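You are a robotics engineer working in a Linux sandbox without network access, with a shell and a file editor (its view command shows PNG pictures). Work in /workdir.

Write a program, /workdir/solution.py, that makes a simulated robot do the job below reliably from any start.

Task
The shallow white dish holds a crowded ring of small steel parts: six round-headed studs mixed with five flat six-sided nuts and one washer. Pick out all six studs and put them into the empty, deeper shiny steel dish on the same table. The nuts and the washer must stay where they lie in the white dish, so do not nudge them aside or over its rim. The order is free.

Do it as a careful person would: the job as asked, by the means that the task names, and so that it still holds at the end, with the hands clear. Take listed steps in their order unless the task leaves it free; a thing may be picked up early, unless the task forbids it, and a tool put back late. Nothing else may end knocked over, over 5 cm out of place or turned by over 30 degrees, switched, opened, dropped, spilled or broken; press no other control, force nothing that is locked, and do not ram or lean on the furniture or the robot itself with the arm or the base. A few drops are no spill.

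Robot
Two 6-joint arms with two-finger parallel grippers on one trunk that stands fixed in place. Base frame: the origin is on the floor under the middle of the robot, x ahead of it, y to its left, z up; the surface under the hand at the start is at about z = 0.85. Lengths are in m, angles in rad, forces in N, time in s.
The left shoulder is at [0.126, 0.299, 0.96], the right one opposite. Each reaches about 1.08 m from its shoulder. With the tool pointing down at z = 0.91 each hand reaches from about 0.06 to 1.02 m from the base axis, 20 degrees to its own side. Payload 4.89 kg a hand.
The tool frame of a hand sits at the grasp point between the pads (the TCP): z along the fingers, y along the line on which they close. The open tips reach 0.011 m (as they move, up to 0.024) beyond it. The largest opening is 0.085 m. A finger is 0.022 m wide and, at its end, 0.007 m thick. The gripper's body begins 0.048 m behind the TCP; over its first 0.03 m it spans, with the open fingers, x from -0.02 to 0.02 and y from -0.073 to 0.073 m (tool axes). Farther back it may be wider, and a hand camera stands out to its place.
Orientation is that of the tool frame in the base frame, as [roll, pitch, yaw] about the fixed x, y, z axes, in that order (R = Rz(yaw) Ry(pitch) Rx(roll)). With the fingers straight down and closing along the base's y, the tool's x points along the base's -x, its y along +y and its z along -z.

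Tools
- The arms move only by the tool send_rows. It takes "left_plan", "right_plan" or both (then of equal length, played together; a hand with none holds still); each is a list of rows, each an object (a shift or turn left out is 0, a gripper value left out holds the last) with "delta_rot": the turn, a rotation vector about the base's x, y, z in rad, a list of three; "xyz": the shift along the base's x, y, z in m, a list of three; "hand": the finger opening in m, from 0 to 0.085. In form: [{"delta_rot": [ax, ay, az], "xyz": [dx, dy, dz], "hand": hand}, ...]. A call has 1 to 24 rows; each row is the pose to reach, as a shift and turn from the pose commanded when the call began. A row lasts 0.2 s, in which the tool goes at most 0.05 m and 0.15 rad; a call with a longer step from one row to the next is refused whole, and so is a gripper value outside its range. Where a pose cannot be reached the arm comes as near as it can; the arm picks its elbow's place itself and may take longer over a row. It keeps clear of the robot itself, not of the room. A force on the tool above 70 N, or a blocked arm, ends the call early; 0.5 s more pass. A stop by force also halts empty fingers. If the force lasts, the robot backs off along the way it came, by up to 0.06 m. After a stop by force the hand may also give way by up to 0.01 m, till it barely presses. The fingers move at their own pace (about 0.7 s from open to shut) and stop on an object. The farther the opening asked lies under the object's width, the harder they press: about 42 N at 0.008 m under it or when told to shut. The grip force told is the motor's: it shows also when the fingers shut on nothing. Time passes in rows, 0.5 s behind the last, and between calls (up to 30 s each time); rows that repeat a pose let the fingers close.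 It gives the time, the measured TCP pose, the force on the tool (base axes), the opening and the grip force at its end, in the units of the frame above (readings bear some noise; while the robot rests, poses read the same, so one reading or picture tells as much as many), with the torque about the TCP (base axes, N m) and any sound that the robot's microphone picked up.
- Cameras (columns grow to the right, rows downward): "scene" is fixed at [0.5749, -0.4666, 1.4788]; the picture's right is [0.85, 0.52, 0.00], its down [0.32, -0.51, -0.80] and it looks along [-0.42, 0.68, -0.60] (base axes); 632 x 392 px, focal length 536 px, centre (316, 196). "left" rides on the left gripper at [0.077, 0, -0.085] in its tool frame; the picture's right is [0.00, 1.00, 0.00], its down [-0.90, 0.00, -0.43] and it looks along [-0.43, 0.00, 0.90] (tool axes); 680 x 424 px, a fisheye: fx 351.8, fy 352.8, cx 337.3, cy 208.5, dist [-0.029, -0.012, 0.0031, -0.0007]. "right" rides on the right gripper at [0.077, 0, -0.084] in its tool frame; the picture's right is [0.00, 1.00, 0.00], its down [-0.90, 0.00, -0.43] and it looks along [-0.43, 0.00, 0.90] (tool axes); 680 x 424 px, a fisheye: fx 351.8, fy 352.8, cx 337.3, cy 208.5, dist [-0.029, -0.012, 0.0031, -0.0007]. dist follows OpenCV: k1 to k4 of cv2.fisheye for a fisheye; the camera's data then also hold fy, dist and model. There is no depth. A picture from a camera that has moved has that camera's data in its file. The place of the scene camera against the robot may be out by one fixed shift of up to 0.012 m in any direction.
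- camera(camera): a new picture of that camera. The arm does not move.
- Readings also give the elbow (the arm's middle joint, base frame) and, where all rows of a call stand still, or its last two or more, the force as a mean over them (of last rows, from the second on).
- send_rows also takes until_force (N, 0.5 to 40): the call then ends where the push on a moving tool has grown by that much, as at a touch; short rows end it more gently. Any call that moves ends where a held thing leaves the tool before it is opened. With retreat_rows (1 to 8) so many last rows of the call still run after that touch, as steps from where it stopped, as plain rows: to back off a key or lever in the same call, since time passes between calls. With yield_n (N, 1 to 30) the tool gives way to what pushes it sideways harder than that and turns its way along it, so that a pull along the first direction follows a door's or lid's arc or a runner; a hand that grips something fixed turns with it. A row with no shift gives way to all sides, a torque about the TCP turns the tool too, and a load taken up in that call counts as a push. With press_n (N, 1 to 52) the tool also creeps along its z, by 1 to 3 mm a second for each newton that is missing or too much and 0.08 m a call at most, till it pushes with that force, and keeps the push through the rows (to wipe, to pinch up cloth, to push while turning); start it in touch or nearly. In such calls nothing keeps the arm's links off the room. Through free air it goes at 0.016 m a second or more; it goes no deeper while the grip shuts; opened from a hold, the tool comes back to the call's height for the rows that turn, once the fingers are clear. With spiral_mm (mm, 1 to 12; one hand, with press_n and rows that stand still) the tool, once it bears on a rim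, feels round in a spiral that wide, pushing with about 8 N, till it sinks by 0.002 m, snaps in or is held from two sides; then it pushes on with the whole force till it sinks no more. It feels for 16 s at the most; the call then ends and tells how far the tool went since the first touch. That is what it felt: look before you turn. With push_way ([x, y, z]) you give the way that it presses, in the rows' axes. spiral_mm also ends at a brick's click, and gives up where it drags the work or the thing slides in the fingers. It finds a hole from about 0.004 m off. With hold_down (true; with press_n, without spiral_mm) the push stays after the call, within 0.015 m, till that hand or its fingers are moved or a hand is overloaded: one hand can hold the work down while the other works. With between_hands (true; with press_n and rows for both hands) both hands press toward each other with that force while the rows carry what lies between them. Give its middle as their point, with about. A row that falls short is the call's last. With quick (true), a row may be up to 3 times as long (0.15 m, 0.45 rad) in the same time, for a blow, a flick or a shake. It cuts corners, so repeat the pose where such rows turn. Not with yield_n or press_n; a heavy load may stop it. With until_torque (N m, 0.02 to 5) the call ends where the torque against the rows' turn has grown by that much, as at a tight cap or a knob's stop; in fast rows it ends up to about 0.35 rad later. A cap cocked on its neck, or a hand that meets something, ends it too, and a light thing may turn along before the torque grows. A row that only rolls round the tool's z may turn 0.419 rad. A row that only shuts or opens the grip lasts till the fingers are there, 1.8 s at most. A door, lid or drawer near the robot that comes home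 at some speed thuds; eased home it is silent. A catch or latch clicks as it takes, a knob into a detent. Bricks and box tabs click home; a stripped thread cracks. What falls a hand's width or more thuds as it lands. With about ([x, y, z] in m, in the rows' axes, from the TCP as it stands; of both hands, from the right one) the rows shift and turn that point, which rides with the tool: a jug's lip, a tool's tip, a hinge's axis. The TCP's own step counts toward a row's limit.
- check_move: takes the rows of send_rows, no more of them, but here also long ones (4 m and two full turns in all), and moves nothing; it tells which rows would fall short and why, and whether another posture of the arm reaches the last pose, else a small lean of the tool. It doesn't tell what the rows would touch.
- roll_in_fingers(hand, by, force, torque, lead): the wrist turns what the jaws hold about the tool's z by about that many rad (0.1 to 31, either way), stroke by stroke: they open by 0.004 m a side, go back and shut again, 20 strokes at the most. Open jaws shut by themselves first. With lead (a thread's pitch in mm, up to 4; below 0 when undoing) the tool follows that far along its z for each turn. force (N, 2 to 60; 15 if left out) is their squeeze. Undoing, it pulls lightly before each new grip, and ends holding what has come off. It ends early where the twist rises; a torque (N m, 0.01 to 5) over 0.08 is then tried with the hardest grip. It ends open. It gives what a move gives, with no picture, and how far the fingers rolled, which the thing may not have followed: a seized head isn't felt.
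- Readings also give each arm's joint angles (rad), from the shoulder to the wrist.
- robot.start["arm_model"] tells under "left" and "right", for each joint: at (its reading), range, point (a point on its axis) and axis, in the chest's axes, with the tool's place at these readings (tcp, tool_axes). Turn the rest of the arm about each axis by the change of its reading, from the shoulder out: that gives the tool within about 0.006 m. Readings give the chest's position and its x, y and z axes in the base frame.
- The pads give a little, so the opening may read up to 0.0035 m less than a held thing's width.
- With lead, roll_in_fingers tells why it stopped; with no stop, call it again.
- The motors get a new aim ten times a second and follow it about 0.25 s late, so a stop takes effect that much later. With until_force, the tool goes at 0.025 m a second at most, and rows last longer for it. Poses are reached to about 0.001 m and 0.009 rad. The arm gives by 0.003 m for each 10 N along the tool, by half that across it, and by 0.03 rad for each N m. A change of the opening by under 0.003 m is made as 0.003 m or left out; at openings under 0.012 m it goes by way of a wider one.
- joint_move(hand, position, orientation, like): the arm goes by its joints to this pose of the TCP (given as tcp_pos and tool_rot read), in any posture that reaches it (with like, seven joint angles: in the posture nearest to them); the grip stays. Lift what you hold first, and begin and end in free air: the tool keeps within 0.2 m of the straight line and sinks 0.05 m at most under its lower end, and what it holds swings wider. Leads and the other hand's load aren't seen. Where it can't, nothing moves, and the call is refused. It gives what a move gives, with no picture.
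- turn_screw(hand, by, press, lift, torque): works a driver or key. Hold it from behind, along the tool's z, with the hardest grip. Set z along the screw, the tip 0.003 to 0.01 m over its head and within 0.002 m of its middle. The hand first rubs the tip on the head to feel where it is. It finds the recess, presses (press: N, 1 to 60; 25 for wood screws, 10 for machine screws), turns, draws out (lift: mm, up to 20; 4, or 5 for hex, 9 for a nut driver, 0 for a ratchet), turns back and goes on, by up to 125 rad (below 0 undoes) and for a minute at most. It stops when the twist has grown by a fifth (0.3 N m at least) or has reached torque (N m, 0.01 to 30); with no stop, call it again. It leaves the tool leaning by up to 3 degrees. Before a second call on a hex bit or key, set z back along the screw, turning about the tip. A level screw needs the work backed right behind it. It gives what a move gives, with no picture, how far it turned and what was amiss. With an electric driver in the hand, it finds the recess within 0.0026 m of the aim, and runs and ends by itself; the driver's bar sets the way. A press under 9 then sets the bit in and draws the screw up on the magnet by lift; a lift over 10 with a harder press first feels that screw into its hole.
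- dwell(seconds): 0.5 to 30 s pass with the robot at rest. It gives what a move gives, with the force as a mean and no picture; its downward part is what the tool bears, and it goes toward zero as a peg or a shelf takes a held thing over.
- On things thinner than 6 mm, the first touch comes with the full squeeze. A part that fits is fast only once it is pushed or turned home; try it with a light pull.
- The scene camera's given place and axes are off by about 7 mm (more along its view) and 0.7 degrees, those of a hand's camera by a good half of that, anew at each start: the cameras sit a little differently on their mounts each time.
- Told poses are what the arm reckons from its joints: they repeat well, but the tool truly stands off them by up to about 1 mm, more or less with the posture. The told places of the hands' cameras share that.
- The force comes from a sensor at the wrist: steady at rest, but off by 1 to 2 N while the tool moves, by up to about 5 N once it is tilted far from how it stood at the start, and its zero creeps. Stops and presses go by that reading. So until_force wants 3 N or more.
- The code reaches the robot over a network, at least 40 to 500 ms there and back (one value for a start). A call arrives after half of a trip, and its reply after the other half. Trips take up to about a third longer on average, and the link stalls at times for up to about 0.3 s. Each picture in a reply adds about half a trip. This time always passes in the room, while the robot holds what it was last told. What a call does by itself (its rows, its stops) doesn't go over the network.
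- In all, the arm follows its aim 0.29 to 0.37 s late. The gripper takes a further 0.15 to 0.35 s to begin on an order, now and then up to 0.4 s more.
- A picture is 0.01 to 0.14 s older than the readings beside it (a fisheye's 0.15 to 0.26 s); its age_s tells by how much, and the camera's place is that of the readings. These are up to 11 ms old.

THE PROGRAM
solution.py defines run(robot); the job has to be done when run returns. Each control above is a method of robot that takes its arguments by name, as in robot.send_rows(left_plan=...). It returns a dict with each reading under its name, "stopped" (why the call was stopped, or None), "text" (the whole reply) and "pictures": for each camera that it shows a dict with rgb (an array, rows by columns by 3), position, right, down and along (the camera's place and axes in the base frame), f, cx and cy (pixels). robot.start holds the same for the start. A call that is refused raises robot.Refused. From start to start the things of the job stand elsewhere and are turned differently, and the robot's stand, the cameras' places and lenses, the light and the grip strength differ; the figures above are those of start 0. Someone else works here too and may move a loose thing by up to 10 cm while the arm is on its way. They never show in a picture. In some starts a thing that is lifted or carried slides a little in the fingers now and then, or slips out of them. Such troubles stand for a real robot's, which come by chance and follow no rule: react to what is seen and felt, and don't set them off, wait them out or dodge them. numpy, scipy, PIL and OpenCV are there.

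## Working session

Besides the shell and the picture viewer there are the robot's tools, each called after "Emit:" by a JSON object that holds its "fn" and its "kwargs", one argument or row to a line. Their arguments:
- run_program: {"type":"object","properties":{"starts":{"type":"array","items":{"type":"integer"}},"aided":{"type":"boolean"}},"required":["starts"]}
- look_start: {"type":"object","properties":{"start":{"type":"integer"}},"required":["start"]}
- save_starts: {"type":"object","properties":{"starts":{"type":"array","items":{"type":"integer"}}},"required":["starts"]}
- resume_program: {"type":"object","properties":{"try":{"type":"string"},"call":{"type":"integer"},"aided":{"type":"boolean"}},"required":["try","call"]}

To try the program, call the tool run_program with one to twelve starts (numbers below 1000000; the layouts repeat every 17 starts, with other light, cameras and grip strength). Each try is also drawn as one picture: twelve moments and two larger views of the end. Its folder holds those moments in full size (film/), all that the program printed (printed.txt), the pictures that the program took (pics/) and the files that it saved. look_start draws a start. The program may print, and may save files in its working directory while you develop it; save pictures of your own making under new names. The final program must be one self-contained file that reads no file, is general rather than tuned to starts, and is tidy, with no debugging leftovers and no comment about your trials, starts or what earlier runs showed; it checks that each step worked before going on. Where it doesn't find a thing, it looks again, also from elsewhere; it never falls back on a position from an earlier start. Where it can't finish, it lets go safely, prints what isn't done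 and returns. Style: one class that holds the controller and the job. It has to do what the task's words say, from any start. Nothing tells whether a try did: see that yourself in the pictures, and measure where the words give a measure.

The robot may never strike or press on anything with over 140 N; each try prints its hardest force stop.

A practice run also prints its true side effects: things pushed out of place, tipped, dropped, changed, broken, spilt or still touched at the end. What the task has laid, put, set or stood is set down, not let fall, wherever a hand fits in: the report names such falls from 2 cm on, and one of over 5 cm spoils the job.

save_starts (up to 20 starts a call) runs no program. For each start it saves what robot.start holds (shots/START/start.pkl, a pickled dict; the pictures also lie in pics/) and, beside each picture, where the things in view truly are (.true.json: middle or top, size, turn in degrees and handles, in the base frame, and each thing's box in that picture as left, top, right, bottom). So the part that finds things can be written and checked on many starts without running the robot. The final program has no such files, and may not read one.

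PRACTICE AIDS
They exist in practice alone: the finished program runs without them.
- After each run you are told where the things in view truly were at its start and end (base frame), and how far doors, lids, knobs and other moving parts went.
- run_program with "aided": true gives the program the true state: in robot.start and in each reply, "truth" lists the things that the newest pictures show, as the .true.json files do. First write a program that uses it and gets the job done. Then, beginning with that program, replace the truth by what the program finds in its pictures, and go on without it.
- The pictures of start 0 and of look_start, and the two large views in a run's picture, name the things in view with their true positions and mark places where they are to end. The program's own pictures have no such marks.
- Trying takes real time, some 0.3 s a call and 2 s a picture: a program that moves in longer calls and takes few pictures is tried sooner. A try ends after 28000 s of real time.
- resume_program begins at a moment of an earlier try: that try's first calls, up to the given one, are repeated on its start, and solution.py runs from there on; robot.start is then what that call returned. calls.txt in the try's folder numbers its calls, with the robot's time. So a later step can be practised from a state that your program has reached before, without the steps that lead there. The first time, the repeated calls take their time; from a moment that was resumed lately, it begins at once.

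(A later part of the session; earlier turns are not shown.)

```bash
cd /workdir; cat shots/1/pics/000_scene.true.json; echo; echo;  cat shots/1/pics/000_right.true.json; echo; echo; cat shots/5/pics/000_scene.true.json
```

```text
{"time_s": 0.0, "things": [{"name": "steel stud", "centre": [0.463, 0.042, 0.864], "size": [0.014, 0.013, 0.02], "yaw": -90.0, "tilt": 0, "foot_top_z": [0.854, 0.873], "box": [328, 307, 335, 316]}, {"name": "stud dish", "centre": [0.445, -0.266, 0.871], "size": [0.15, 0.146, 0.042], "yaw": 8.0, "tilt": 0, "foot_top_z": [0.85, 0.892], "box": [192, 185, 263, 244]}, {"name": "steel stud", "centre": [0.513, 0.071, 0.864], "size": [0.014, 0.013, 0.02], "yaw": -90.0, "tilt": 0, "foot_top_z": [0.854, 0.873], "box": [321, 335, 329, 345]}, {"name": "steel stud", "centre": [0.513, 0.129, 0.864], "size": [0.014, 0.013, 0.02], "yaw": -90.0, "tilt": 0, "foot_top_z": [0.854, 0.873], "box": [346, 356, 354, 366]}, {"name": "spare stud", "centre": [0.463, 0.158, 0.864], "size": [0.014, 0.013, 0.02], "yaw": -90.0, "tilt": 0, "foot_top_z": [0.854, 0.873], "box": [377, 347, 385, 357]}, {"name": "spare stud", "centre": [0.413, 0.129, 0.864], "size": [0.014, 0.013, 0.02], "yaw": -90.0, "tilt": 0, "foot_top_z": [0.854, 0.873], "box": [381, 317, 389, 327]}, {"name": "spare stud", "centre": [0.413, 0.071, 0.864], "size": [0.014, 0.013, 0.02], "yaw": -90.0, "tilt": 0, "foot_top_z": [0.854, 0.873], "box": [357, 298, 364, 308]}, {"name": "nut", "centre": [0.492, 0.05, 0.858], "size": [0.019, 0.016, 0.008], "yaw": -90.0, "tilt": 0, "foot_top_z": [0.854, 0.862], "box": [319, 321, 329, 332]}, {"name": "nut", "centre": [0.521, 0.1, 0.858], "size": [0.019, 0.016, 0.008], "yaw": -90.0, "tilt": 0, "foot_top_z": [0.854, 0.862], "box": [329, 350, 340, 362]}, {"name": "nut", "centre":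 [0.492, 0.15, 0.858], "size": [0.019, 0.016, 0.008], "yaw": -90.0, "tilt": 0, "foot_top_z": [0.854, 0.862], "box": [361, 357, 372, 369]}, {"name": "nut", "centre": [0.434, 0.15, 0.858], "size": [0.019, 0.016, 0.008], "yaw": -90.0, "tilt": 0, "foot_top_z": [0.854, 0.862], "box": [382, 334, 392, 345]}, {"name": "nut", "centre": [0.405, 0.1, 0.858], "size": [0.019, 0.016, 0.008], "yaw": -90.0, "tilt": 0, "foot_top_z": [0.854, 0.862], "box": [370, 306, 380, 317]}, {"name": "washer", "centre": [0.434, 0.05, 0.855], "size": [0.024, 0.024, 0.003], "yaw": -90.0, "tilt": 0, "foot_top_z": [0.854, 0.857], "box": [338, 301, 351, 313]}, {"name": "bezel ring", "centre": [0.772, 0.262, 0.961], "size": [0.171, 0.168, 0.03], "yaw": -90.0, "tilt": 0, "foot_top_z": [0.946, 0.976]}, {"name": "first chain link", "centre": [0.774, -0.065, 0.933], "moves": "turns", "axis": [-1.0, 0.0, 0.0], "pivot": [0.774, -0.08, 0.934], "now": 1.5, "shut_open": [-4.0, 46.0], "box": [128, 363, 168, 392]}, {"name": "second chain link", "centre": [0.774, -0.035, 0.933], "moves": "turns", "axis": [-1.0, 0.0, 0.0], "pivot": [0.774, -0.05, 0.933], "now": -1.7, "shut_open": [-4.0, 46.0], "box": [152, 376, 180, 392]}]}

{"time_s": 0.0, "things": [{"name": "steel stud", "centre": [0.463, 0.042, 0.864], "size": [0.014, 0.013, 0.02], "yaw": -90.0, "tilt": 0, "foot_top_z": [0.854, 0.873], "box": [510, 55, 530, 72]}, {"name": "stud dish", "centre": [0.445, -0.266, 0.871], "size": [0.15, 0.146, 0.042], "yaw": 8.0, "tilt": 0, "foot_top_z": [0.85, 0.892], "box": [118, -50, 289, 125]}, {"name": "steel stud", "centre": [0.513, 0.071, 0.864], "size": [0.014, 0.013, 0.02], "yaw": -90.0, "tilt": 0, "foot_top_z": [0.854, 0.873], "box": [530, 106, 547, 121]}, {"name": "steel stud", "centre": [0.513, 0.129, 0.864], "size": [0.014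, 0.013, 0.02], "yaw": -90.0, "tilt": 0, "foot_top_z": [0.854, 0.873], "box": [568, 112, 585, 127]}, {"name": "spare stud", "centre": [0.463, 0.158, 0.864], "size": [0.014, 0.013, 0.02], "yaw": -90.0, "tilt": 0, "foot_top_z": [0.854, 0.873], "box": [589, 72, 607, 89]}, {"name": "spare stud", "centre": [0.413, 0.129, 0.864], "size": [0.014, 0.013, 0.02], "yaw": -90.0, "tilt": 0, "foot_top_z": [0.854, 0.873], "box": [572, 24, 593, 44]}, {"name": "spare stud", "centre": [0.413, 0.071, 0.864], "size": [0.014, 0.013, 0.02], "yaw": -90.0, "tilt": 0, "foot_top_z": [0.854, 0.873], "box": [533, 13, 554, 32]}, {"name": "nut", "centre": [0.492, 0.05, 0.858], "size": [0.019, 0.016, 0.008], "yaw": -90.0, "tilt": 0, "foot_top_z": [0.854, 0.862], "box": [511, 81, 531, 100]}, {"name": "nut", "centre": [0.521, 0.1, 0.858], "size": [0.019, 0.016, 0.008], "yaw": -90.0, "tilt": 0, "foot_top_z": [0.854, 0.862], "box": [545, 112, 563, 131]}, {"name": "nut", "centre": [0.492, 0.15, 0.858], "size": [0.019, 0.016, 0.008], "yaw": -90.0, "tilt": 0, "foot_top_z": [0.854, 0.862], "box": [579, 94, 596, 112]}, {"name": "nut", "centre": [0.434, 0.15, 0.858], "size": [0.019, 0.016, 0.008], "yaw": -90.0, "tilt": 0, "foot_top_z": [0.854, 0.862], "box": [582, 46, 600, 66]}, {"name": "nut", "centre": [0.405, 0.1, 0.858], "size": [0.019, 0.016, 0.008], "yaw": -90.0, "tilt": 0, "foot_top_z": [0.854, 0.862], "box": [551, 12, 571, 33]}, {"name": "washer", "centre": [0.434, 0.05, 0.855], "size": [0.024, 0.024, 0.003], "yaw": -90.0, "tilt": 0, "foot_top_z": [0.854, 0.857], "box": [511, 24, 535, 51]}, {"name": "bezel ring", "centre": [0.772, 0.262, 0.961], "size": [0.171, 0.168, 0.03], "yaw": -90.0, "tilt": 0, "foot_top_z": [0.946, 0.976], "box": [568, 270, 668, 374]}, {"name": "first chain link", "centre": [0.774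, -0.065, 0.933], "moves": "turns", "axis": [-1.0, 0.0, 0.0], "pivot": [0.774, -0.08, 0.934], "now": 1.5, "shut_open": [-4.0, 46.0], "box": [387, 329, 428, 372]}, {"name": "second chain link", "centre": [0.774, -0.035, 0.933], "moves": "turns", "axis": [-1.0, 0.0, 0.0], "pivot": [0.774, -0.05, 0.933], "now": -1.7, "shut_open": [-4.0, 46.0], "box": [413, 327, 453, 371]}]}

{"time_s": 0.0, "things": [{"name": "steel stud", "centre": [0.38, 0.207, 0.864], "size": [0.014, 0.013, 0.02], "yaw": -90.0, "tilt": 0, "foot_top_z": [0.854, 0.873], "box": [353, 247, 362, 259]}, {"name": "stud dish", "centre": [0.445, -0.069, 0.871], "size": [0.15, 0.146, 0.042], "yaw": -83.0, "tilt": 0, "foot_top_z": [0.85, 0.892], "box": [128, 256, 234, 342]}, {"name": "steel stud", "centre": [0.43, 0.236, 0.864], "size": [0.014, 0.013, 0.02], "yaw": -90.0, "tilt": 0, "foot_top_z": [0.854, 0.873], "box": [378, 266, 387, 279]}, {"name": "steel stud", "centre": [0.43, 0.294, 0.864], "size": [0.014, 0.013, 0.02], "yaw": -90.0, "tilt": 0, "foot_top_z": [0.854, 0.873], "box": [414, 262, 423, 275]}, {"name": "spare stud", "centre": [0.38, 0.323, 0.864], "size": [0.014, 0.013, 0.02], "yaw": -90.0, "tilt": 0, "foot_top_z": [0.854, 0.873], "box": [421, 239, 430, 251]}, {"name": "spare stud", "centre": [0.33, 0.294, 0.864], "size": [0.014, 0.013, 0.02], "yaw": -90.0, "tilt": 0, "foot_top_z": [0.854, 0.873], "box": [396, 222, 404, 234]}, {"name": "spare stud", "centre": [0.33, 0.236, 0.864], "size": [0.014, 0.013, 0.02], "yaw": -90.0, "tilt": 0, "foot_top_z": [0.854, 0.873], "box": [363, 225, 371, 237]}, {"name": "nut", "centre": [0.409, 0.215, 0.858], "size": [0.019, 0.016, 0.008], "yaw": -90.0, "tilt": 0, "foot_top_z": [0.854, 0.862], "box": [360, 263, 372, 274]}, {"name": "nut", "centre": [0.438, 0.265, 0.858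], "size": [0.019, 0.016, 0.008], "yaw": -90.0, "tilt": 0, "foot_top_z": [0.854, 0.862], "box": [395, 272, 408, 283]}, {"name": "nut", "centre": [0.409, 0.315, 0.858], "size": [0.019, 0.016, 0.008], "yaw": -90.0, "tilt": 0, "foot_top_z": [0.854, 0.862], "box": [420, 255, 432, 266]}, {"name": "nut", "centre": [0.351, 0.315, 0.858], "size": [0.019, 0.016, 0.008], "yaw": -90.0, "tilt": 0, "foot_top_z": [0.854, 0.862], "box": [409, 232, 420, 242]}, {"name": "nut", "centre": [0.322, 0.265, 0.858], "size": [0.019, 0.016, 0.008], "yaw": -90.0, "tilt": 0, "foot_top_z": [0.854, 0.862], "box": [376, 225, 388, 235]}, {"name": "washer", "centre": [0.351, 0.215, 0.855], "size": [0.024, 0.024, 0.003], "yaw": -90.0, "tilt": 0, "foot_top_z": [0.854, 0.857], "box": [351, 240, 365, 249]}, {"name": "weighing dish", "centre": [0.38, 0.265, 0.861], "size": [0.188, 0.183, 0.022], "yaw": -90.0, "tilt": 0, "foot_top_z": [0.85, 0.872], "box": [335, 210, 450, 297]}, {"name": "round part", "centre": [0.349, 0.741, 0.884], "size": [0.157, 0.15, 0.06], "yaw": -150.0, "tilt": 0, "foot_top_z": [0.854, 0.914], "box": [593, 161, 632, 235]}, {"name": "round part", "centre": [0.516, 0.741, 0.884], "size": [0.157, 0.15, 0.06], "yaw": -160.0, "tilt": 0, "foot_top_z": [0.854, 0.914]}]}
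```

```bash
cd /workdir; cat > tmp/t.py <<'E'
import pickle, json, numpy as np, cv2
for i in range(17):
    T={}
    for cam in ['scene','right','left']:
        t=json.load(open(f'shots/{i}/pics/000_{cam}.true.json'))
        for th in t['things']:
            if 'size' in th: T[(th['name'],tuple(th['centre']))]=th
    P=[t for t in T.values() if t['size'][0]<0.03]
    c=np.mean([t['centre'] for t in P],0)
    print('---',i,'ring',c.round(3),len(P))
    parts=[]
    for t in T.values():
        if t['size'][0]<0.03:
            d=np.array(t['centre'])-c
            parts.append((round(np.degrees(np.arctan2(d[1],d[0]))),t['name'].split()[-1][0],round(np.hypot(d[0],d[1])*1000),t['size'],t['tilt']))
        elif t['name']!='round part': print('  ',t['name'],t['centre'],t['size'],t['foot_top_z'])
    parts.sort()
    print('  ',' '.join(f'{p[1]}{p[0]}/{p[2]}' for p in parts), {(p[1],tuple(p[3]),p[4]) for p in parts})
E
python3 tmp/t.py
python3 - <<'E'
import pickle,cv2,numpy as np
ims=[]
for i,cam,box in [(4,'right',(420,0,600,150)),(6,'right',(370,30,550,180)),(12,'right',(520,0,680,150))]:
    s=pickle.load(open(f'/workdir/shots/{i}/start.pkl','rb'))
    im=s['pictures'][cam]['rgb'][box[1]:box[3],box[0]:box[2],::-1]
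    ims.append(cv2.resize(im,None,fx=4,fy=4,interpolation=cv2.INTER_CUBIC))
cv2.imwrite('/workdir/tmp/z.png',np.hstack(ims))
E
```

```text
--- 0 ring [0.33  0.348 0.861] 12
   stud dish [0.337, 0.028, 0.871] [0.15, 0.146, 0.042] [0.85, 0.892]
   bezel ring [0.722, 0.312, 0.961] [0.171, 0.168, 0.03] [0.946, 0.976]
   weighing dish [0.33, 0.348, 0.861] [0.188, 0.183, 0.022] [0.85, 0.872]
   n-180/58 s-150/58 w-120/58 s-90/58 n-60/58 s-30/58 n0/58 s30/58 n60/58 s90/58 n120/58 s150/58 {('s', (0.014, 0.013, 0.02), 0), ('n', (0.019, 0.016, 0.008), 0), ('w', (0.024, 0.024, 0.003), 0)}
--- 1 ring [0.463 0.1   0.861] 12
   stud dish [0.445, -0.266, 0.871] [0.15, 0.146, 0.042] [0.85, 0.892]
   bezel ring [0.772, 0.262, 0.961] [0.171, 0.168, 0.03] [0.946, 0.976]
   n-180/58 s-150/58 w-120/58 s-90/58 n-60/58 s-30/58 n0/58 s30/58 n60/58 s90/58 n120/58 s150/58 {('s', (0.014, 0.013, 0.02), 0), ('n', (0.019, 0.016, 0.008), 0), ('w', (0.024, 0.024, 0.003), 0)}
--- 2 ring [0.416 0.05  0.861] 12
   stud dish [0.447, -0.496, 0.871] [0.15, 0.146, 0.042] [0.85, 0.892]
   bezel ring [0.772, 0.212, 0.961] [0.171, 0.168, 0.03] [0.946, 0.976]
   weighing dish [0.416, 0.05, 0.861] [0.188, 0.183, 0.022] [0.85, 0.872]
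   n-180/58 s-150/58 w-120/58 s-90/58 n-60/58 s-30/58 n0/58 s30/58 n60/58 s90/58 n120/58 s150/58 {('s', (0.014, 0.013, 0.02), 0), ('n', (0.019, 0.016, 0.008), 0), ('w', (0.024, 0.024, 0.003), 0)}
--- 3 ring [ 0.38  -0.084  0.861] 12
   stud dish [0.37, -0.454, 0.871] [0.15, 0.146, 0.042] [0.85, 0.892]
   weighing dish [0.38, -0.084, 0.861] [0.188, 0.183, 0.022] [0.85, 0.872]
   s-150/58 w-120/58 s-90/58 n-60/58 s-30/58 n0/58 s30/58 n60/58 s90/58 n120/58 s150/58 n180/58 {('s', (0.014, 0.013, 0.02), 0), ('n', (0.019, 0.016, 0.008), 0), ('w', (0.024, 0.024, 0.003), 0)}
--- 4 ring [0.38  0.247 0.861] 12
   stud dish [0.342, 0.04, 0.871] [0.15, 0.146, 0.042] [0.85, 0.892]
   weighing dish [0.38, 0.247, 0.861] [0.188, 0.183, 0.022] [0.85, 0.872]
   n-180/58 s-150/58 w-120/58 s-90/58 n-60/58 s-30/58 n0/58 s30/58 n60/58 s90/58 n120/58 s150/58 {('s', (0.014, 0.013, 0.02), 0), ('n', (0.019, 0.016, 0.008), 0), ('w', (0.024, 0.024, 0.003), 0)}
--- 5 ring [0.38  0.265 0.861] 12
   stud dish [0.445, -0.069, 0.871] [0.15, 0.146, 0.042] [0.85, 0.892]
   weighing dish [0.38, 0.265, 0.861] [0.188, 0.183, 0.022] [0.85, 0.872]
   s-150/58 w-120/58 s-90/58 n-60/58 s-30/58 n0/58 s30/58 n60/58 s90/58 n120/58 s150/58 n180/58 {('s', (0.014, 0.013, 0.02), 0), ('n', (0.019, 0.016, 0.008), 0), ('w', (0.024, 0.024, 0.003), 0)}
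--- 6 ring [0.38  0.13  0.861] 12
   stud dish [0.429, -0.079, 0.871] [0.15, 0.146, 0.042] [0.85, 0.892]
   weighing dish [0.38, 0.13, 0.861] [0.188, 0.183, 0.022] [0.85, 0.872]
   bezel ring [0.772, 0.262, 0.961] [0.171, 0.168, 0.03] [0.946, 0.976]
   s-150/58 w-120/58 s-90/58 n-60/58 s-30/58 n0/58 s30/58 n60/58 s90/58 n120/58 s150/58 n180/58 {('s', (0.014, 0.013, 0.02), 0), ('n', (0.019, 0.016, 0.008), 0), ('w', (0.024, 0.024, 0.003), 0)}
--- 7 ring [ 0.38  -0.001  0.861] 12
   stud dish [0.338, -0.415, 0.871] [0.15, 0.146, 0.042] [0.85, 0.892]
   bezel ring [0.772, 0.262, 0.961] [0.171, 0.168, 0.03] [0.946, 0.976]
   weighing dish [0.38, -0.001, 0.861] [0.188, 0.183, 0.022] [0.85, 0.872]
   n-180/58 s-150/58 w-120/58 s-90/58 n-60/58 s-30/58 n0/58 s30/58 n60/58 s90/58 n120/58 s150/58 {('s', (0.014, 0.013, 0.02), 0), ('n', (0.019, 0.016, 0.008), 0), ('w', (0.024, 0.024, 0.003), 0)}
--- 8 ring [0.475 0.05  0.861] 12
   stud dish [0.449, -0.466, 0.871] [0.15, 0.146, 0.042] [0.85, 0.892]
   bezel ring [0.772, 0.212, 0.961] [0.171, 0.168, 0.03] [0.946, 0.976]
   n-180/58 s-150/58 w-120/58 s-90/58 n-60/58 s-30/58 n0/58 s30/58 n60/58 s90/58 n120/58 s150/58 {('s', (0.014, 0.013, 0.02), 0), ('n', (0.019, 0.016, 0.008), 0), ('w', (0.024, 0.024, 0.003), 0)}
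--- 9 ring [ 0.43  -0.008  0.861] 12
   stud dish [0.479, -0.356, 0.871] [0.15, 0.146, 0.042] [0.85, 0.892]
   weighing dish [0.43, -0.008, 0.861] [0.188, 0.183, 0.022] [0.85, 0.872]
   bezel ring [0.822, 0.312, 0.961] [0.171, 0.168, 0.03] [0.946, 0.976]
   s-150/58 w-120/58 s-90/58 n-60/58 s-30/58 n0/58 s30/58 n60/58 s90/58 n120/58 s150/58 n180/58 {('s', (0.014, 0.013, 0.02), 0), ('n', (0.019, 0.016, 0.008), 0), ('w', (0.024, 0.024, 0.003), 0)}
--- 10 ring [ 0.38  -0.096  0.861] 12
   stud dish [0.305, -0.503, 0.871] [0.15, 0.146, 0.042] [0.85, 0.892]
   s-150/58 w-120/58 s-90/58 n-60/58 s-30/58 n0/58 s30/58 n60/58 s90/58 n120/58 s150/58 n180/58 {('s', (0.014, 0.013, 0.02), 0), ('n', (0.019, 0.016, 0.008), 0), ('w', (0.024, 0.024, 0.003), 0)}
--- 11 ring [0.38  0.315 0.861] 12
   stud dish [0.332, -0.199, 0.871] [0.15, 0.146, 0.042] [0.85, 0.892]
   infeed tray [0.43, 0.823, 0.862] [0.35, 0.35, 0.024] [0.85, 0.874]
   s-150/58 w-120/58 s-90/58 n-60/58 s-30/58 n0/58 s30/58 n60/58 s90/58 n120/58 s150/58 n180/58 {('s', (0.014, 0.013, 0.02), 0), ('n', (0.019, 0.016, 0.008), 0), ('w', (0.024, 0.024, 0.003), 0)}
--- 12 ring [0.324 0.15  0.861] 12
   stud dish [0.375, -0.053, 0.871] [0.15, 0.146, 0.042] [0.85, 0.892]
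   weighing dish [0.324, 0.15, 0.861] [0.188, 0.183, 0.022] [0.85, 0.872]
   s-150/58 w-120/58 s-90/58 n-60/58 s-30/58 n0/58 s30/58 n60/58 s90/58 n120/58 s150/58 n180/58 {('s', (0.014, 0.013, 0.02), 0), ('n', (0.019, 0.016, 0.008), 0), ('w', (0.024, 0.024, 0.003), 0)}
--- 13 ring [0.38  0.241 0.861] 12
   stud dish [0.294, -0.227, 0.871] [0.15, 0.146, 0.042] [0.85, 0.892]
   s-150/58 w-120/58 s-90/58 n-60/58 s-30/58 n0/58 s30/58 n60/58 s90/58 n120/58 s150/58 n180/58 {('s', (0.014, 0.013, 0.02), 0), ('n', (0.019, 0.016, 0.008), 0), ('w', (0.024, 0.024, 0.003), 0)}
--- 14 ring [0.428 0.1   0.861] 12
   stud dish [0.339, -0.126, 0.871] [0.15, 0.146, 0.042] [0.85, 0.892]
   n-180/58 s-150/58 w-120/58 s-90/58 n-60/58 s-30/58 n0/58 s30/58 n60/58 s90/58 n120/58 s150/58 {('s', (0.014, 0.013, 0.02), 0), ('n', (0.019, 0.016, 0.008), 0), ('w', (0.024, 0.024, 0.003), 0)}
--- 15 ring [0.43  0.011 0.861] 12
   stud dish [0.481, -0.266, 0.871] [0.15, 0.146, 0.042] [0.85, 0.892]
   weighing dish [0.43, 0.011, 0.861] [0.188, 0.183, 0.022] [0.85, 0.872]
   bezel ring [0.822, 0.312, 0.961] [0.171, 0.168, 0.03] [0.946, 0.976]
   n-180/58 s-150/58 w-120/58 s-90/58 n-60/58 s-30/58 n0/58 s30/58 n60/58 s90/58 n120/58 s150/58 {('s', (0.014, 0.013, 0.02), 0), ('n', (0.019, 0.016, 0.008), 0), ('w', (0.024, 0.024, 0.003), 0)}
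--- 16 ring [ 0.43  -0.038  0.861] 12
   stud dish [0.454, -0.494, 0.871] [0.15, 0.146, 0.042] [0.85, 0.892]
   weighing dish [0.43, -0.038, 0.861] [0.188, 0.183, 0.022] [0.85, 0.872]
   s-150/58 w-120/58 s-90/58 n-60/58 s-30/58 n0/58 s30/58 n60/58 s90/58 n120/58 s150/58 n180/58 {('s', (0.014, 0.013, 0.02), 0), ('n', (0.019, 0.016, 0.008), 0), ('w', (0.024, 0.024, 0.003), 0)}
```

View /workdir/tmp/z.png

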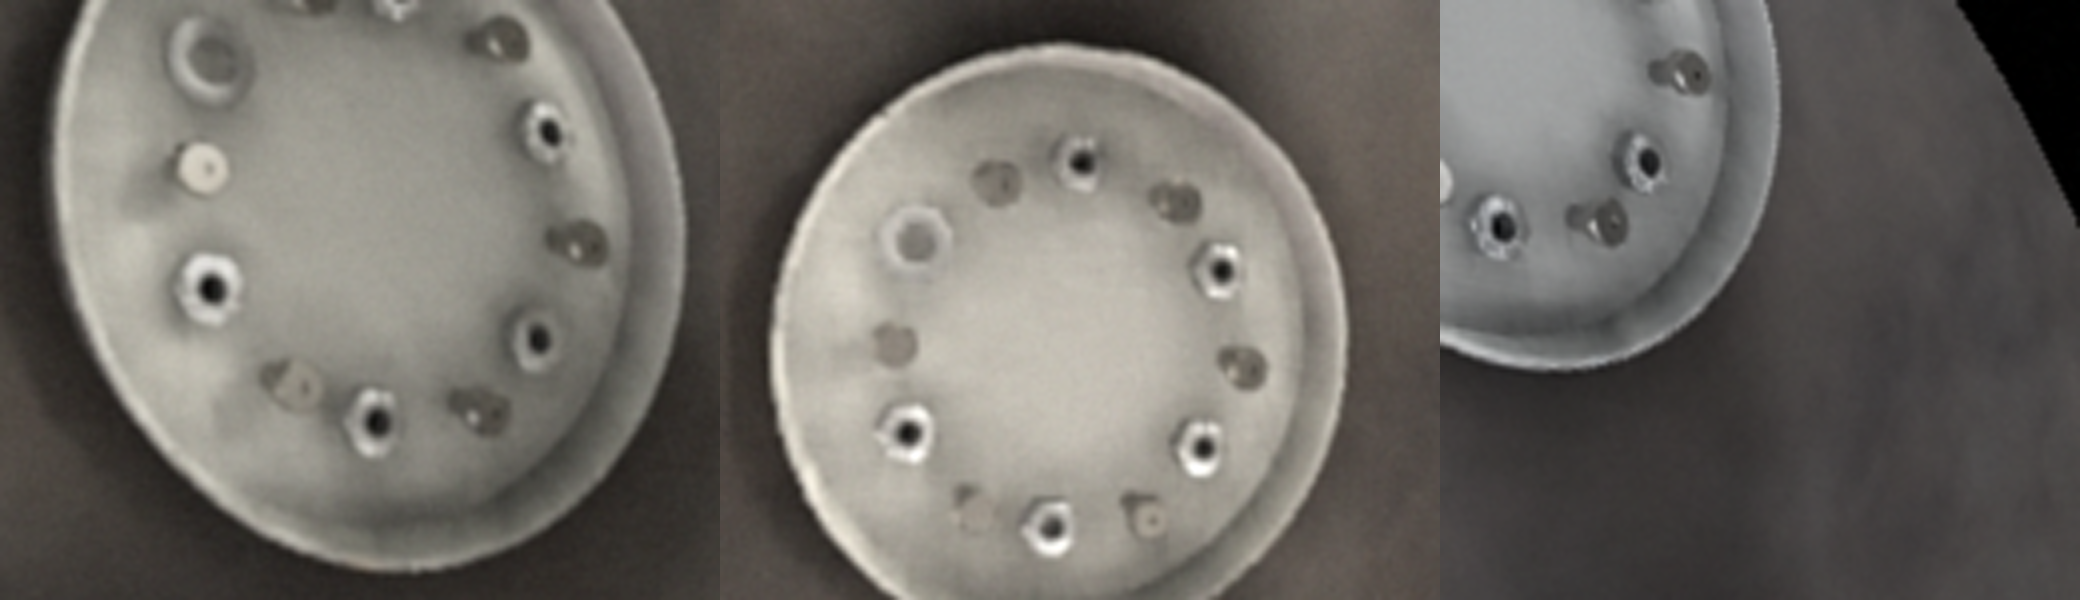

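View /workdir/tmp/all_left.png

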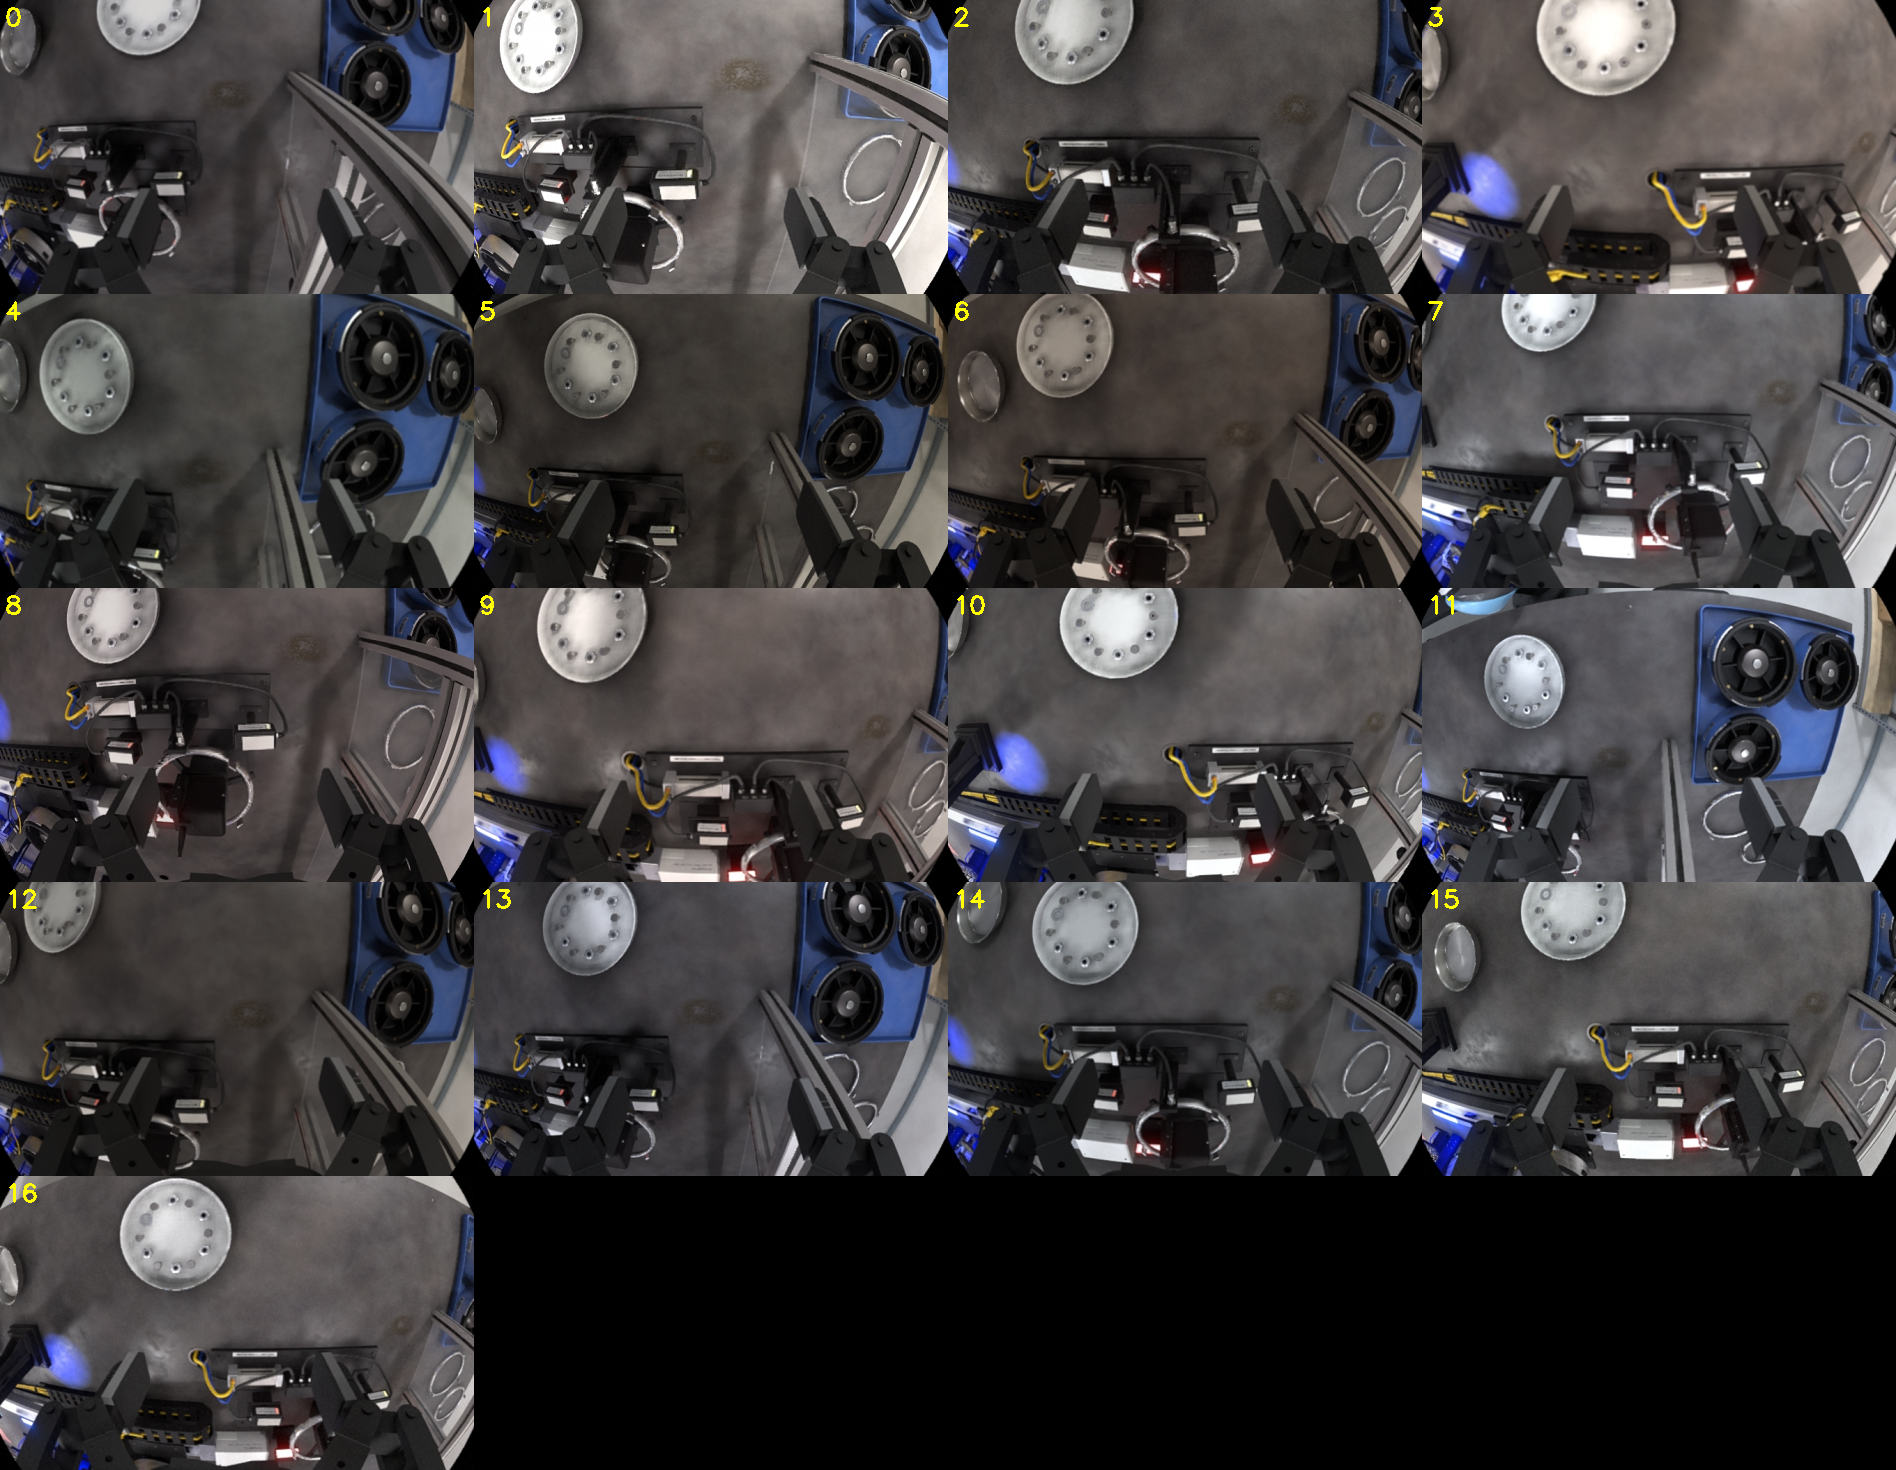

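```bash
cd /workdir; python3 - <<'E'
import pickle,cv2,numpy as np
ims=[]
for i in [2,9,15,16,7,6]:
    s=pickle.load(open(f'/workdir/shots/{i}/start.pkl','rb'))
    im=s['pictures']['scene']['rgb'][:,:,::-1]
    im=(255*(im/255.)**0.7).astype(np.uint8)
    ims.append(im)
cv2.imwrite('/workdir/tmp/z.png',np.vstack([np.hstack(ims[:3]),np.hstack(ims[3:])]))
E
```

```text
(no output)
```

View /workdir/tmp/z.png

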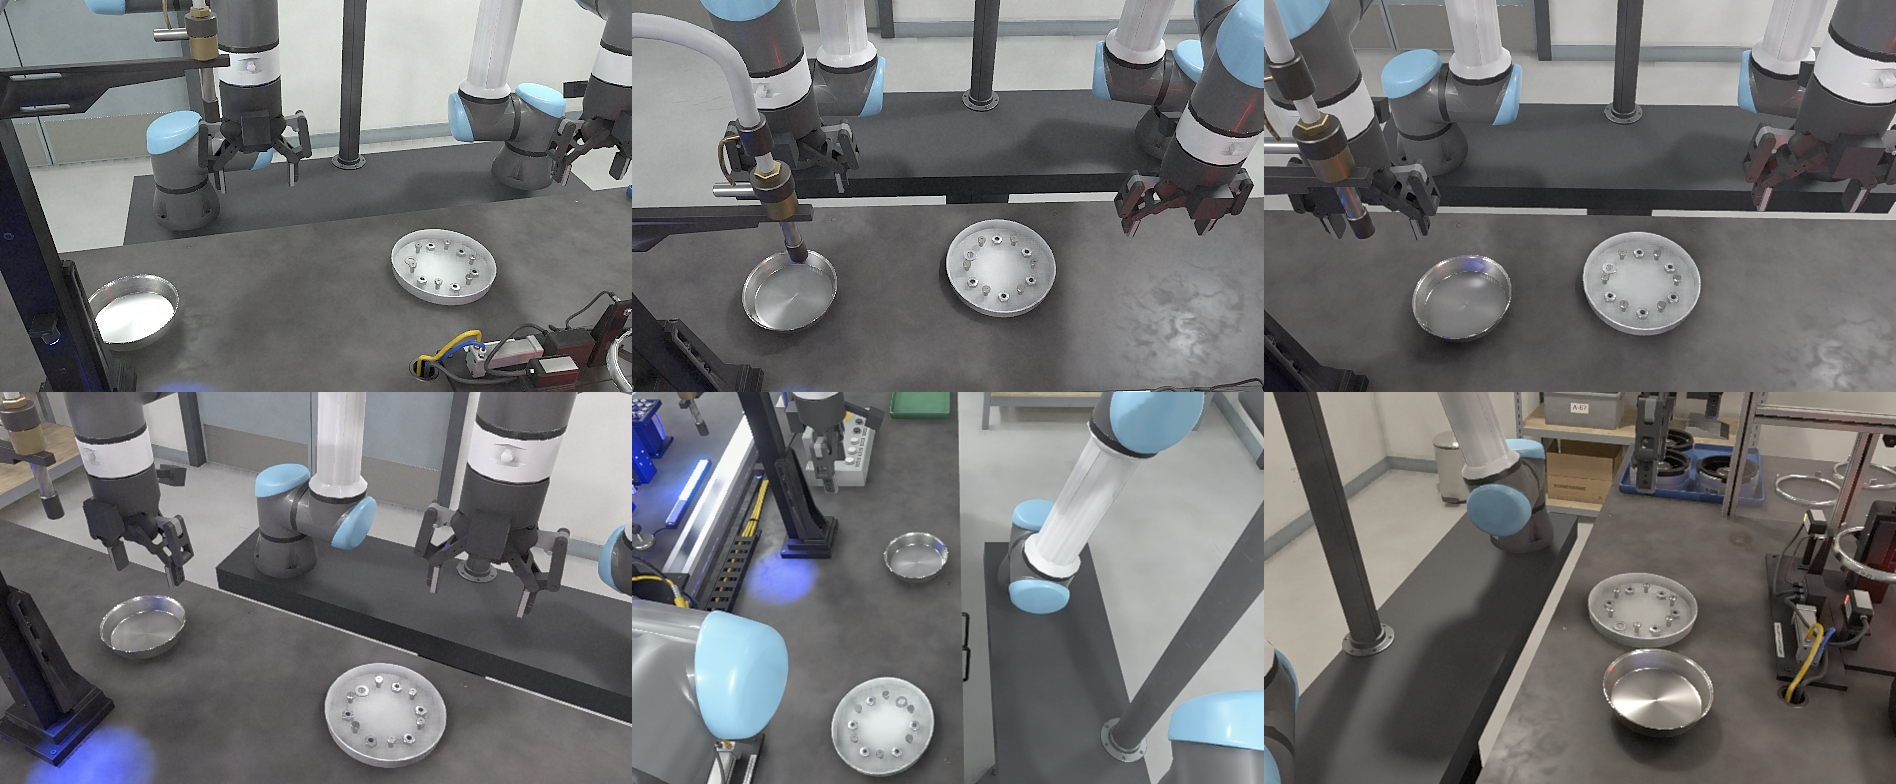

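```bash
cd /workdir; cat > solution.py <<'E'
import numpy as np, pickle
from scipy.spatial.transform import Rotation as Rot
def R_of(yaw,tilt=0.0):
    return Rot.from_euler('z',yaw)*Rot.from_euler('y',tilt)*Rot.from_matrix(np.diag([-1.,1,-1]))
class J:
    def __init__(s,robot):
        s.r=robot; s.st=robot.start; s.log=[]
    def pose(s,h): return np.array(s.st[h+'_tcp_pos']),Rot.from_euler('xyz',s.st[h+'_tool_rot'])
    def go(s,p,R=None,hand=None,h='right',**kw):
        p0,R0=s.pose(h); d=np.array(p)-p0
        w=np.zeros(3) if R is None else (R*R0.inv()).as_rotvec()
        n=int(max(1,np.ceil(np.linalg.norm(d)/0.04),np.ceil(np.linalg.norm(w)/0.14)))
        rows=[dict(xyz=list(d*k/n),delta_rot=list(w*k/n)) for k in range(1,n+1)]
        if hand is not None:
            for r in rows: r['hand']=hand
        s.st=s.r.send_rows(**{h+'_plan':rows},**kw)
        p1,R1=s.pose(h)
        print('go',np.round(p,4),'err',np.round(p1-p,4),None if R is None else np.round((R1*R.inv()).as_rotvec(),4),s.st['stopped'],list(s.st.get('pictures',{})),s.st['time'],s.st[h+'_opening'],s.st[h+'_wrist_force'])
    def shot(s,tag,cam='right'):
        r=s.r.camera(camera=cam)
        s.log.append((tag,r))
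        return r
def run(robot):
    j=J(robot)
    T=robot.start['truth']
    T=T['things'] if isinstance(T,dict) else T
    P=np.array([t['centre'] for t in T if 'size' in t and t['size'][0]<0.03])
    c=P.mean(0); print(c,len(P))
    d=[t['centre'] for t in T if t['name']=='stud dish'][0]
    p,R=j.pose('left')
    j.go([0.33,p[1],1.2],h='left')
    j.go([0.25,0.68,1.25],h='left')
    print(j.st['text'])
    j.go([c[0],c[1],1.08],R_of(0),0.03)
    r=j.shot('hi'); print(r.keys()); print(r['text'])
    j.go([c[0]+0.02,c[1],0.97],R_of(0)); j.shot('mid')
    j.go([c[0],c[1],0.97],R_of(1.2)); j.shot('mid+')
    j.go([c[0],c[1],0.97],R_of(-1.2)); j.shot('mid-')
    j.go([c[0],c[1]-0.058,0.92],R_of(0)); j.shot('low')
    j.go([c[0],c[1]-0.058,0.895],R_of(0)); j.shot('low2')
    j.go([c[0],c[1],0.92],R_of(0),0.0); j.go([c[0],c[1],0.92],R_of(0),0.0); j.shot('shut')
    j.go([c[0],c[1],0.89],R_of(0))
    j.go([c[0],c[1],0.86],R_of(0),until_force=3); print(j.st['text']); j.shot('touch')
    j.go([c[0],c[1],0.89],R_of(0),0.03);j.go([c[0],c[1],0.89],R_of(0),0.03)
    j.go([c[0],c[1],0.86],R_of(0),until_force=3); print(j.st['text'])
    j.go([c[0],c[1],0.97],R_of(0))
    j.go([d[0],d[1],0.99],R_of(0)); j.shot('dish')
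    j.shot('scene','scene')
    pickle.dump(j.log,open('log.pkl','wb'))
E
```

```text
(no output)
```

Emit:
{"fn": "run_program", "kwargs": {
  "starts": [0],
  "aided": true
}}

```text
start 0: the program ran to its end; ended at 22 s after 27 calls; force stops 0; side effects: none; picture: runs/002_start0/film.png
truly, at the start (base frame, m): steel stud middle [0.33, 0.29, 0.864], turned -90.0 degrees; stud dish middle [0.337, 0.028, 0.871], turned -81.0 degrees; steel stud middle [0.38, 0.319, 0.864], turned -90.0 degrees; steel stud middle [0.38, 0.377, 0.864], turned -90.0 degrees; spare stud middle [0.33, 0.406, 0.864], turned -90.0 degrees; spare stud middle [0.28, 0.377, 0.864], turned -90.0 degrees; spare stud middle [0.28, 0.319, 0.864], turned -90.0 degrees; nut middle [0.359, 0.298, 0.858], turned -90.0 degrees; nut middle [0.388, 0.348, 0.858], turned -90.0 degrees; nut middle [0.359, 0.398, 0.858], turned -90.0 degrees; nut middle [0.301, 0.398, 0.858], turned -90.0 degrees; nut middle [0.272, 0.348, 0.858], turned -90.0 degrees; washer middle [0.301, 0.298, 0.855], turned -90.0 degrees; bezel ring middle [0.722, 0.312, 0.961], turned -90.0 degrees; round part middle [0.466, 0.741, 0.884], turned -160.0 degrees; weighing dish middle [0.33, 0.348, 0.861], turned -90.0 degrees
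truly, at the end (base frame, m): steel stud middle [0.33, 0.29, 0.864], turned -90.0 degrees; stud dish middle [0.337, 0.028, 0.871], turned -81.0 degrees; steel stud middle [0.38, 0.319, 0.864], turned -90.0 degrees; steel stud middle [0.38, 0.377, 0.864], turned -90.0 degrees; spare stud middle [0.33, 0.406, 0.864], turned -90.0 degrees; spare stud middle [0.28, 0.377, 0.864], turned -90.0 degrees; spare stud middle [0.28, 0.319, 0.864], turned -90.0 degrees; nut middle [0.359, 0.298, 0.858], turned -90.0 degrees; nut middle [0.388, 0.348, 0.858], turned -90.0 degrees; nut middle [0.359, 0.398, 0.858], turned -90.0 degrees; nut middle [0.301, 0.398, 0.858], turned -90.0 degrees; nut middle [0.272, 0.348, 0.858], turned -90.0 degrees; washer middle [0.301, 0.298, 0.855], turned -90.0 degrees; weighing dish middle [0.33, 0.348, 0.861], turned -90.0 degrees; round part middle [0.299, 0.741, 0.884], turned -150.0 degrees; second chain link middle [0.724, 0.015, 0.933], turned to -1.7 degrees (shut -4.0, open 46.0)
truly, parts that move: second chain link turns from -4 (shut) to 46 (open) degrees: -1.7 at the start, -1.7 to -1.7 on the way, -1.7 at the end; first chain link turns from -4 (shut) to 46 (open) degrees: 1.5 at the start, 1.5 to 1.5 on the way, 1.5 at the end
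.5, 0.4]
go [0.33  0.348 0.86 ] err [ 0.0169 -0.0936  0.2538] [-0.0004  0.005  -0.0016] None [] 14.9 0.0 [0.0, -1.5, 0.4]
time: 14.9
left_tcp_pos: [0.2497, 0.6804, 1.2505]
left_tool_rot: [-3.14, -0.002, -3.141]
left_wrist_force: [0.3, 0.0, -0.5]
left_moment: [0.03, 0.03, 0.0]
left_opening: 0.0851
left_grasp_force: 0.0
left_joint angles: [-1.368, -0.414, 0.0, 1.609, 1.192, 1.573, -1.368]
left_elbow: [0.033, 0.2508, 1.3491]
right_tcp_pos: [0.3469, 0.2544, 1.1138]
right_tool_rot: [3.142, -0.005, 3.14]
right_wrist_force: [0.0, -1.5, 0.4]
right_moment: [0.22, 0.0, 0.0]
right_opening: 0.0
right_grasp_force: 33.9
right_joint angles: [0.983, 0.574, 0.0, 0.897, 1.468, 1.567, 0.984]
right_elbow: [0.182, -0.2239, 1.3171]
right hand out of reach, approached as far as the arm can: row 1 (row 1: the arm would meet the other arm; short by 0.039 m and 0.0 rad)
right joints allow a turn about the tool's z of: [1.92, -4.014]
chest position: [0.0, -0.0, 0.96]
chest axes: [[1.0, 0.0, 0.0], [0.0, 1.0, 0.0], [0.0, 0.0, 1.0]]
go [0.33  0.348 0.89 ] err [ 0.0169 -0.0936  0.2238] [-0.0004  0.005  -0.0016] None [] 16.5 0.0299 [0.2, -1.9, 0.3]
go [0.33  0.348 0.89 ] err [ 0.0169 -0.0936  0.2238] [-0.0004  0.005  -0.0016] None [] 17.4 0.0299 [0.5, -1.4, 0.2]
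go [0.33  0.348 0.86 ] err [ 0.0169 -0.0936  0.2538] [-0.0004  0.005  -0.0016] None [] 18.3 0.0299 [0.1, -1.7, 0.5]
time: 18.3
left_tcp_pos: [0.2497, 0.6804, 1.2505]
left_tool_rot: [-3.14, -0.002, -3.141]
left_wrist_force: [0.2, 0.0, -0.4]
left_moment: [0.03, 0.02, -0.01]
left_opening: 0.0851
left_grasp_force: 0.0
left_joint angles: [-1.368, -0.414, 0.0, 1.609, 1.192, 1.573, -1.368]
left_elbow: [0.033, 0.2508, 1.3491]
right_tcp_pos: [0.3469, 0.2544, 1.1138]
right_tool_rot: [3.142, -0.005, 3.14]
right_wrist_force: [0.1, -1.7, 0.5]
right_moment: [0.24, 0.02, -0.01]
right_opening: 0.0299
right_grasp_force: 0.0
right_joint angles: [0.983, 0.574, 0.0, 0.897, 1.468, 1.567, 0.984]
right_elbow: [0.182, -0.2239, 1.3171]
right hand out of reach, approached as far as the arm can: row 1 (row 1: the arm would meet the other arm; short by 0.039 m and 0.0 rad)
right joints allow a turn about the tool's z of: [1.92, -4.014]
chest position: [0.0, -0.0, 0.96]
chest axes: [[1.0, 0.0, 0.0], [0.0, 1.0, 0.0], [0.0, 0.0, 1.0]]
go [0.33  0.348 0.97 ] err [ 0.0169 -0.0936  0.1438] [-0.0004  0.005  -0.0016] None [] 19.2 0.0299 [0.6, -1.9, 0.6]
go [0.337 0.028 0.99 ] err [0.     0.0002 0.0003] [ 0.0016 -0.005  -0.0016] None [] 21.3 0.0299 [0.0, -1.1, 0.0]
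```

```bash
cd /workdir; python3 - <<'E'
s=open('solution.py').read()
s=s[:s.index('def run(robot)')]
s=s.replace("h='right',**kw):\n","h=None,**kw):\n        h=h or s.h\n").replace("cam='right'):\n","cam=None):\n        cam=cam or s.h\n")
s+='''def run(robot):
    j=J(robot)
    T=robot.start['truth']
    T=T['things'] if isinstance(T,dict) else T
    P=np.array([t['centre'] for t in T if 'size' in t and t['size'][0]<0.03])
    c=P.mean(0)
    d=[t['centre'] for t in T if t['name']=='stud dish'][0]
    j.h,o,sg=('left','right',-1) if c[1]+d[1]>-0.05 else ('right','left',1)
    p,R=j.pose(o)
    j.go([0.38,p[1],1.22],h=o)
    j.go([0.36,sg*0.55,1.22],h=o)
    j.go([0.15,sg*0.83,1.22],h=o)
    j.go([-0.1,sg*0.87,1.22],h=o)
    j.go([c[0],c[1],1.08],R_of(0),0.03)
    r=j.shot('hi')
    j.go([c[0]+0.02,c[1],0.97],R_of(0)); j.shot('mid')
    j.go([c[0],c[1],0.97],R_of(1.2)); j.shot('mid+')
    j.go([c[0],c[1],0.97],R_of(-1.2)); j.shot('mid-')
    j.go([c[0],c[1]-0.058,0.92],R_of(0)); j.shot('low')
    j.go([c[0],c[1]-0.058,0.895],R_of(0)); j.shot('low2')
    j.go([c[0],c[1]-0.058,0.92],R_of(0))
    j.go([c[0],c[1],0.92],R_of(0),0.0); j.go([c[0],c[1],0.92],R_of(0),0.0); j.shot('shut')
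    j.go([c[0],c[1],0.89],R_of(0))
    j.go([c[0],c[1],0.86],R_of(0),until_force=3); j.shot('touch')
    j.go([c[0],c[1],0.89],R_of(0),0.03);j.go([c[0],c[1],0.89],R_of(0),0.03)
    j.go([c[0],c[1],0.86],R_of(0),until_force=3); print(j.st['text'])
    j.go([c[0],c[1],0.97],R_of(0))
    j.go([d[0],d[1],0.99],R_of(0)); j.shot('dish')
    j.shot('scene','scene')
    print(robot.check_move(**{j.h+'_plan':[dict(xyz=[0,0,0.1]),dict(xyz=[1,0,0.1])]}))
    print(robot.check_move(**{j.h+'_plan':[dict(xyz=[0,0,0.1])]}))
    pickle.dump(j.log,open('log.pkl','wb'))
'''
open('solution.py','w').write(s)
E
```

```text
(no output)
```

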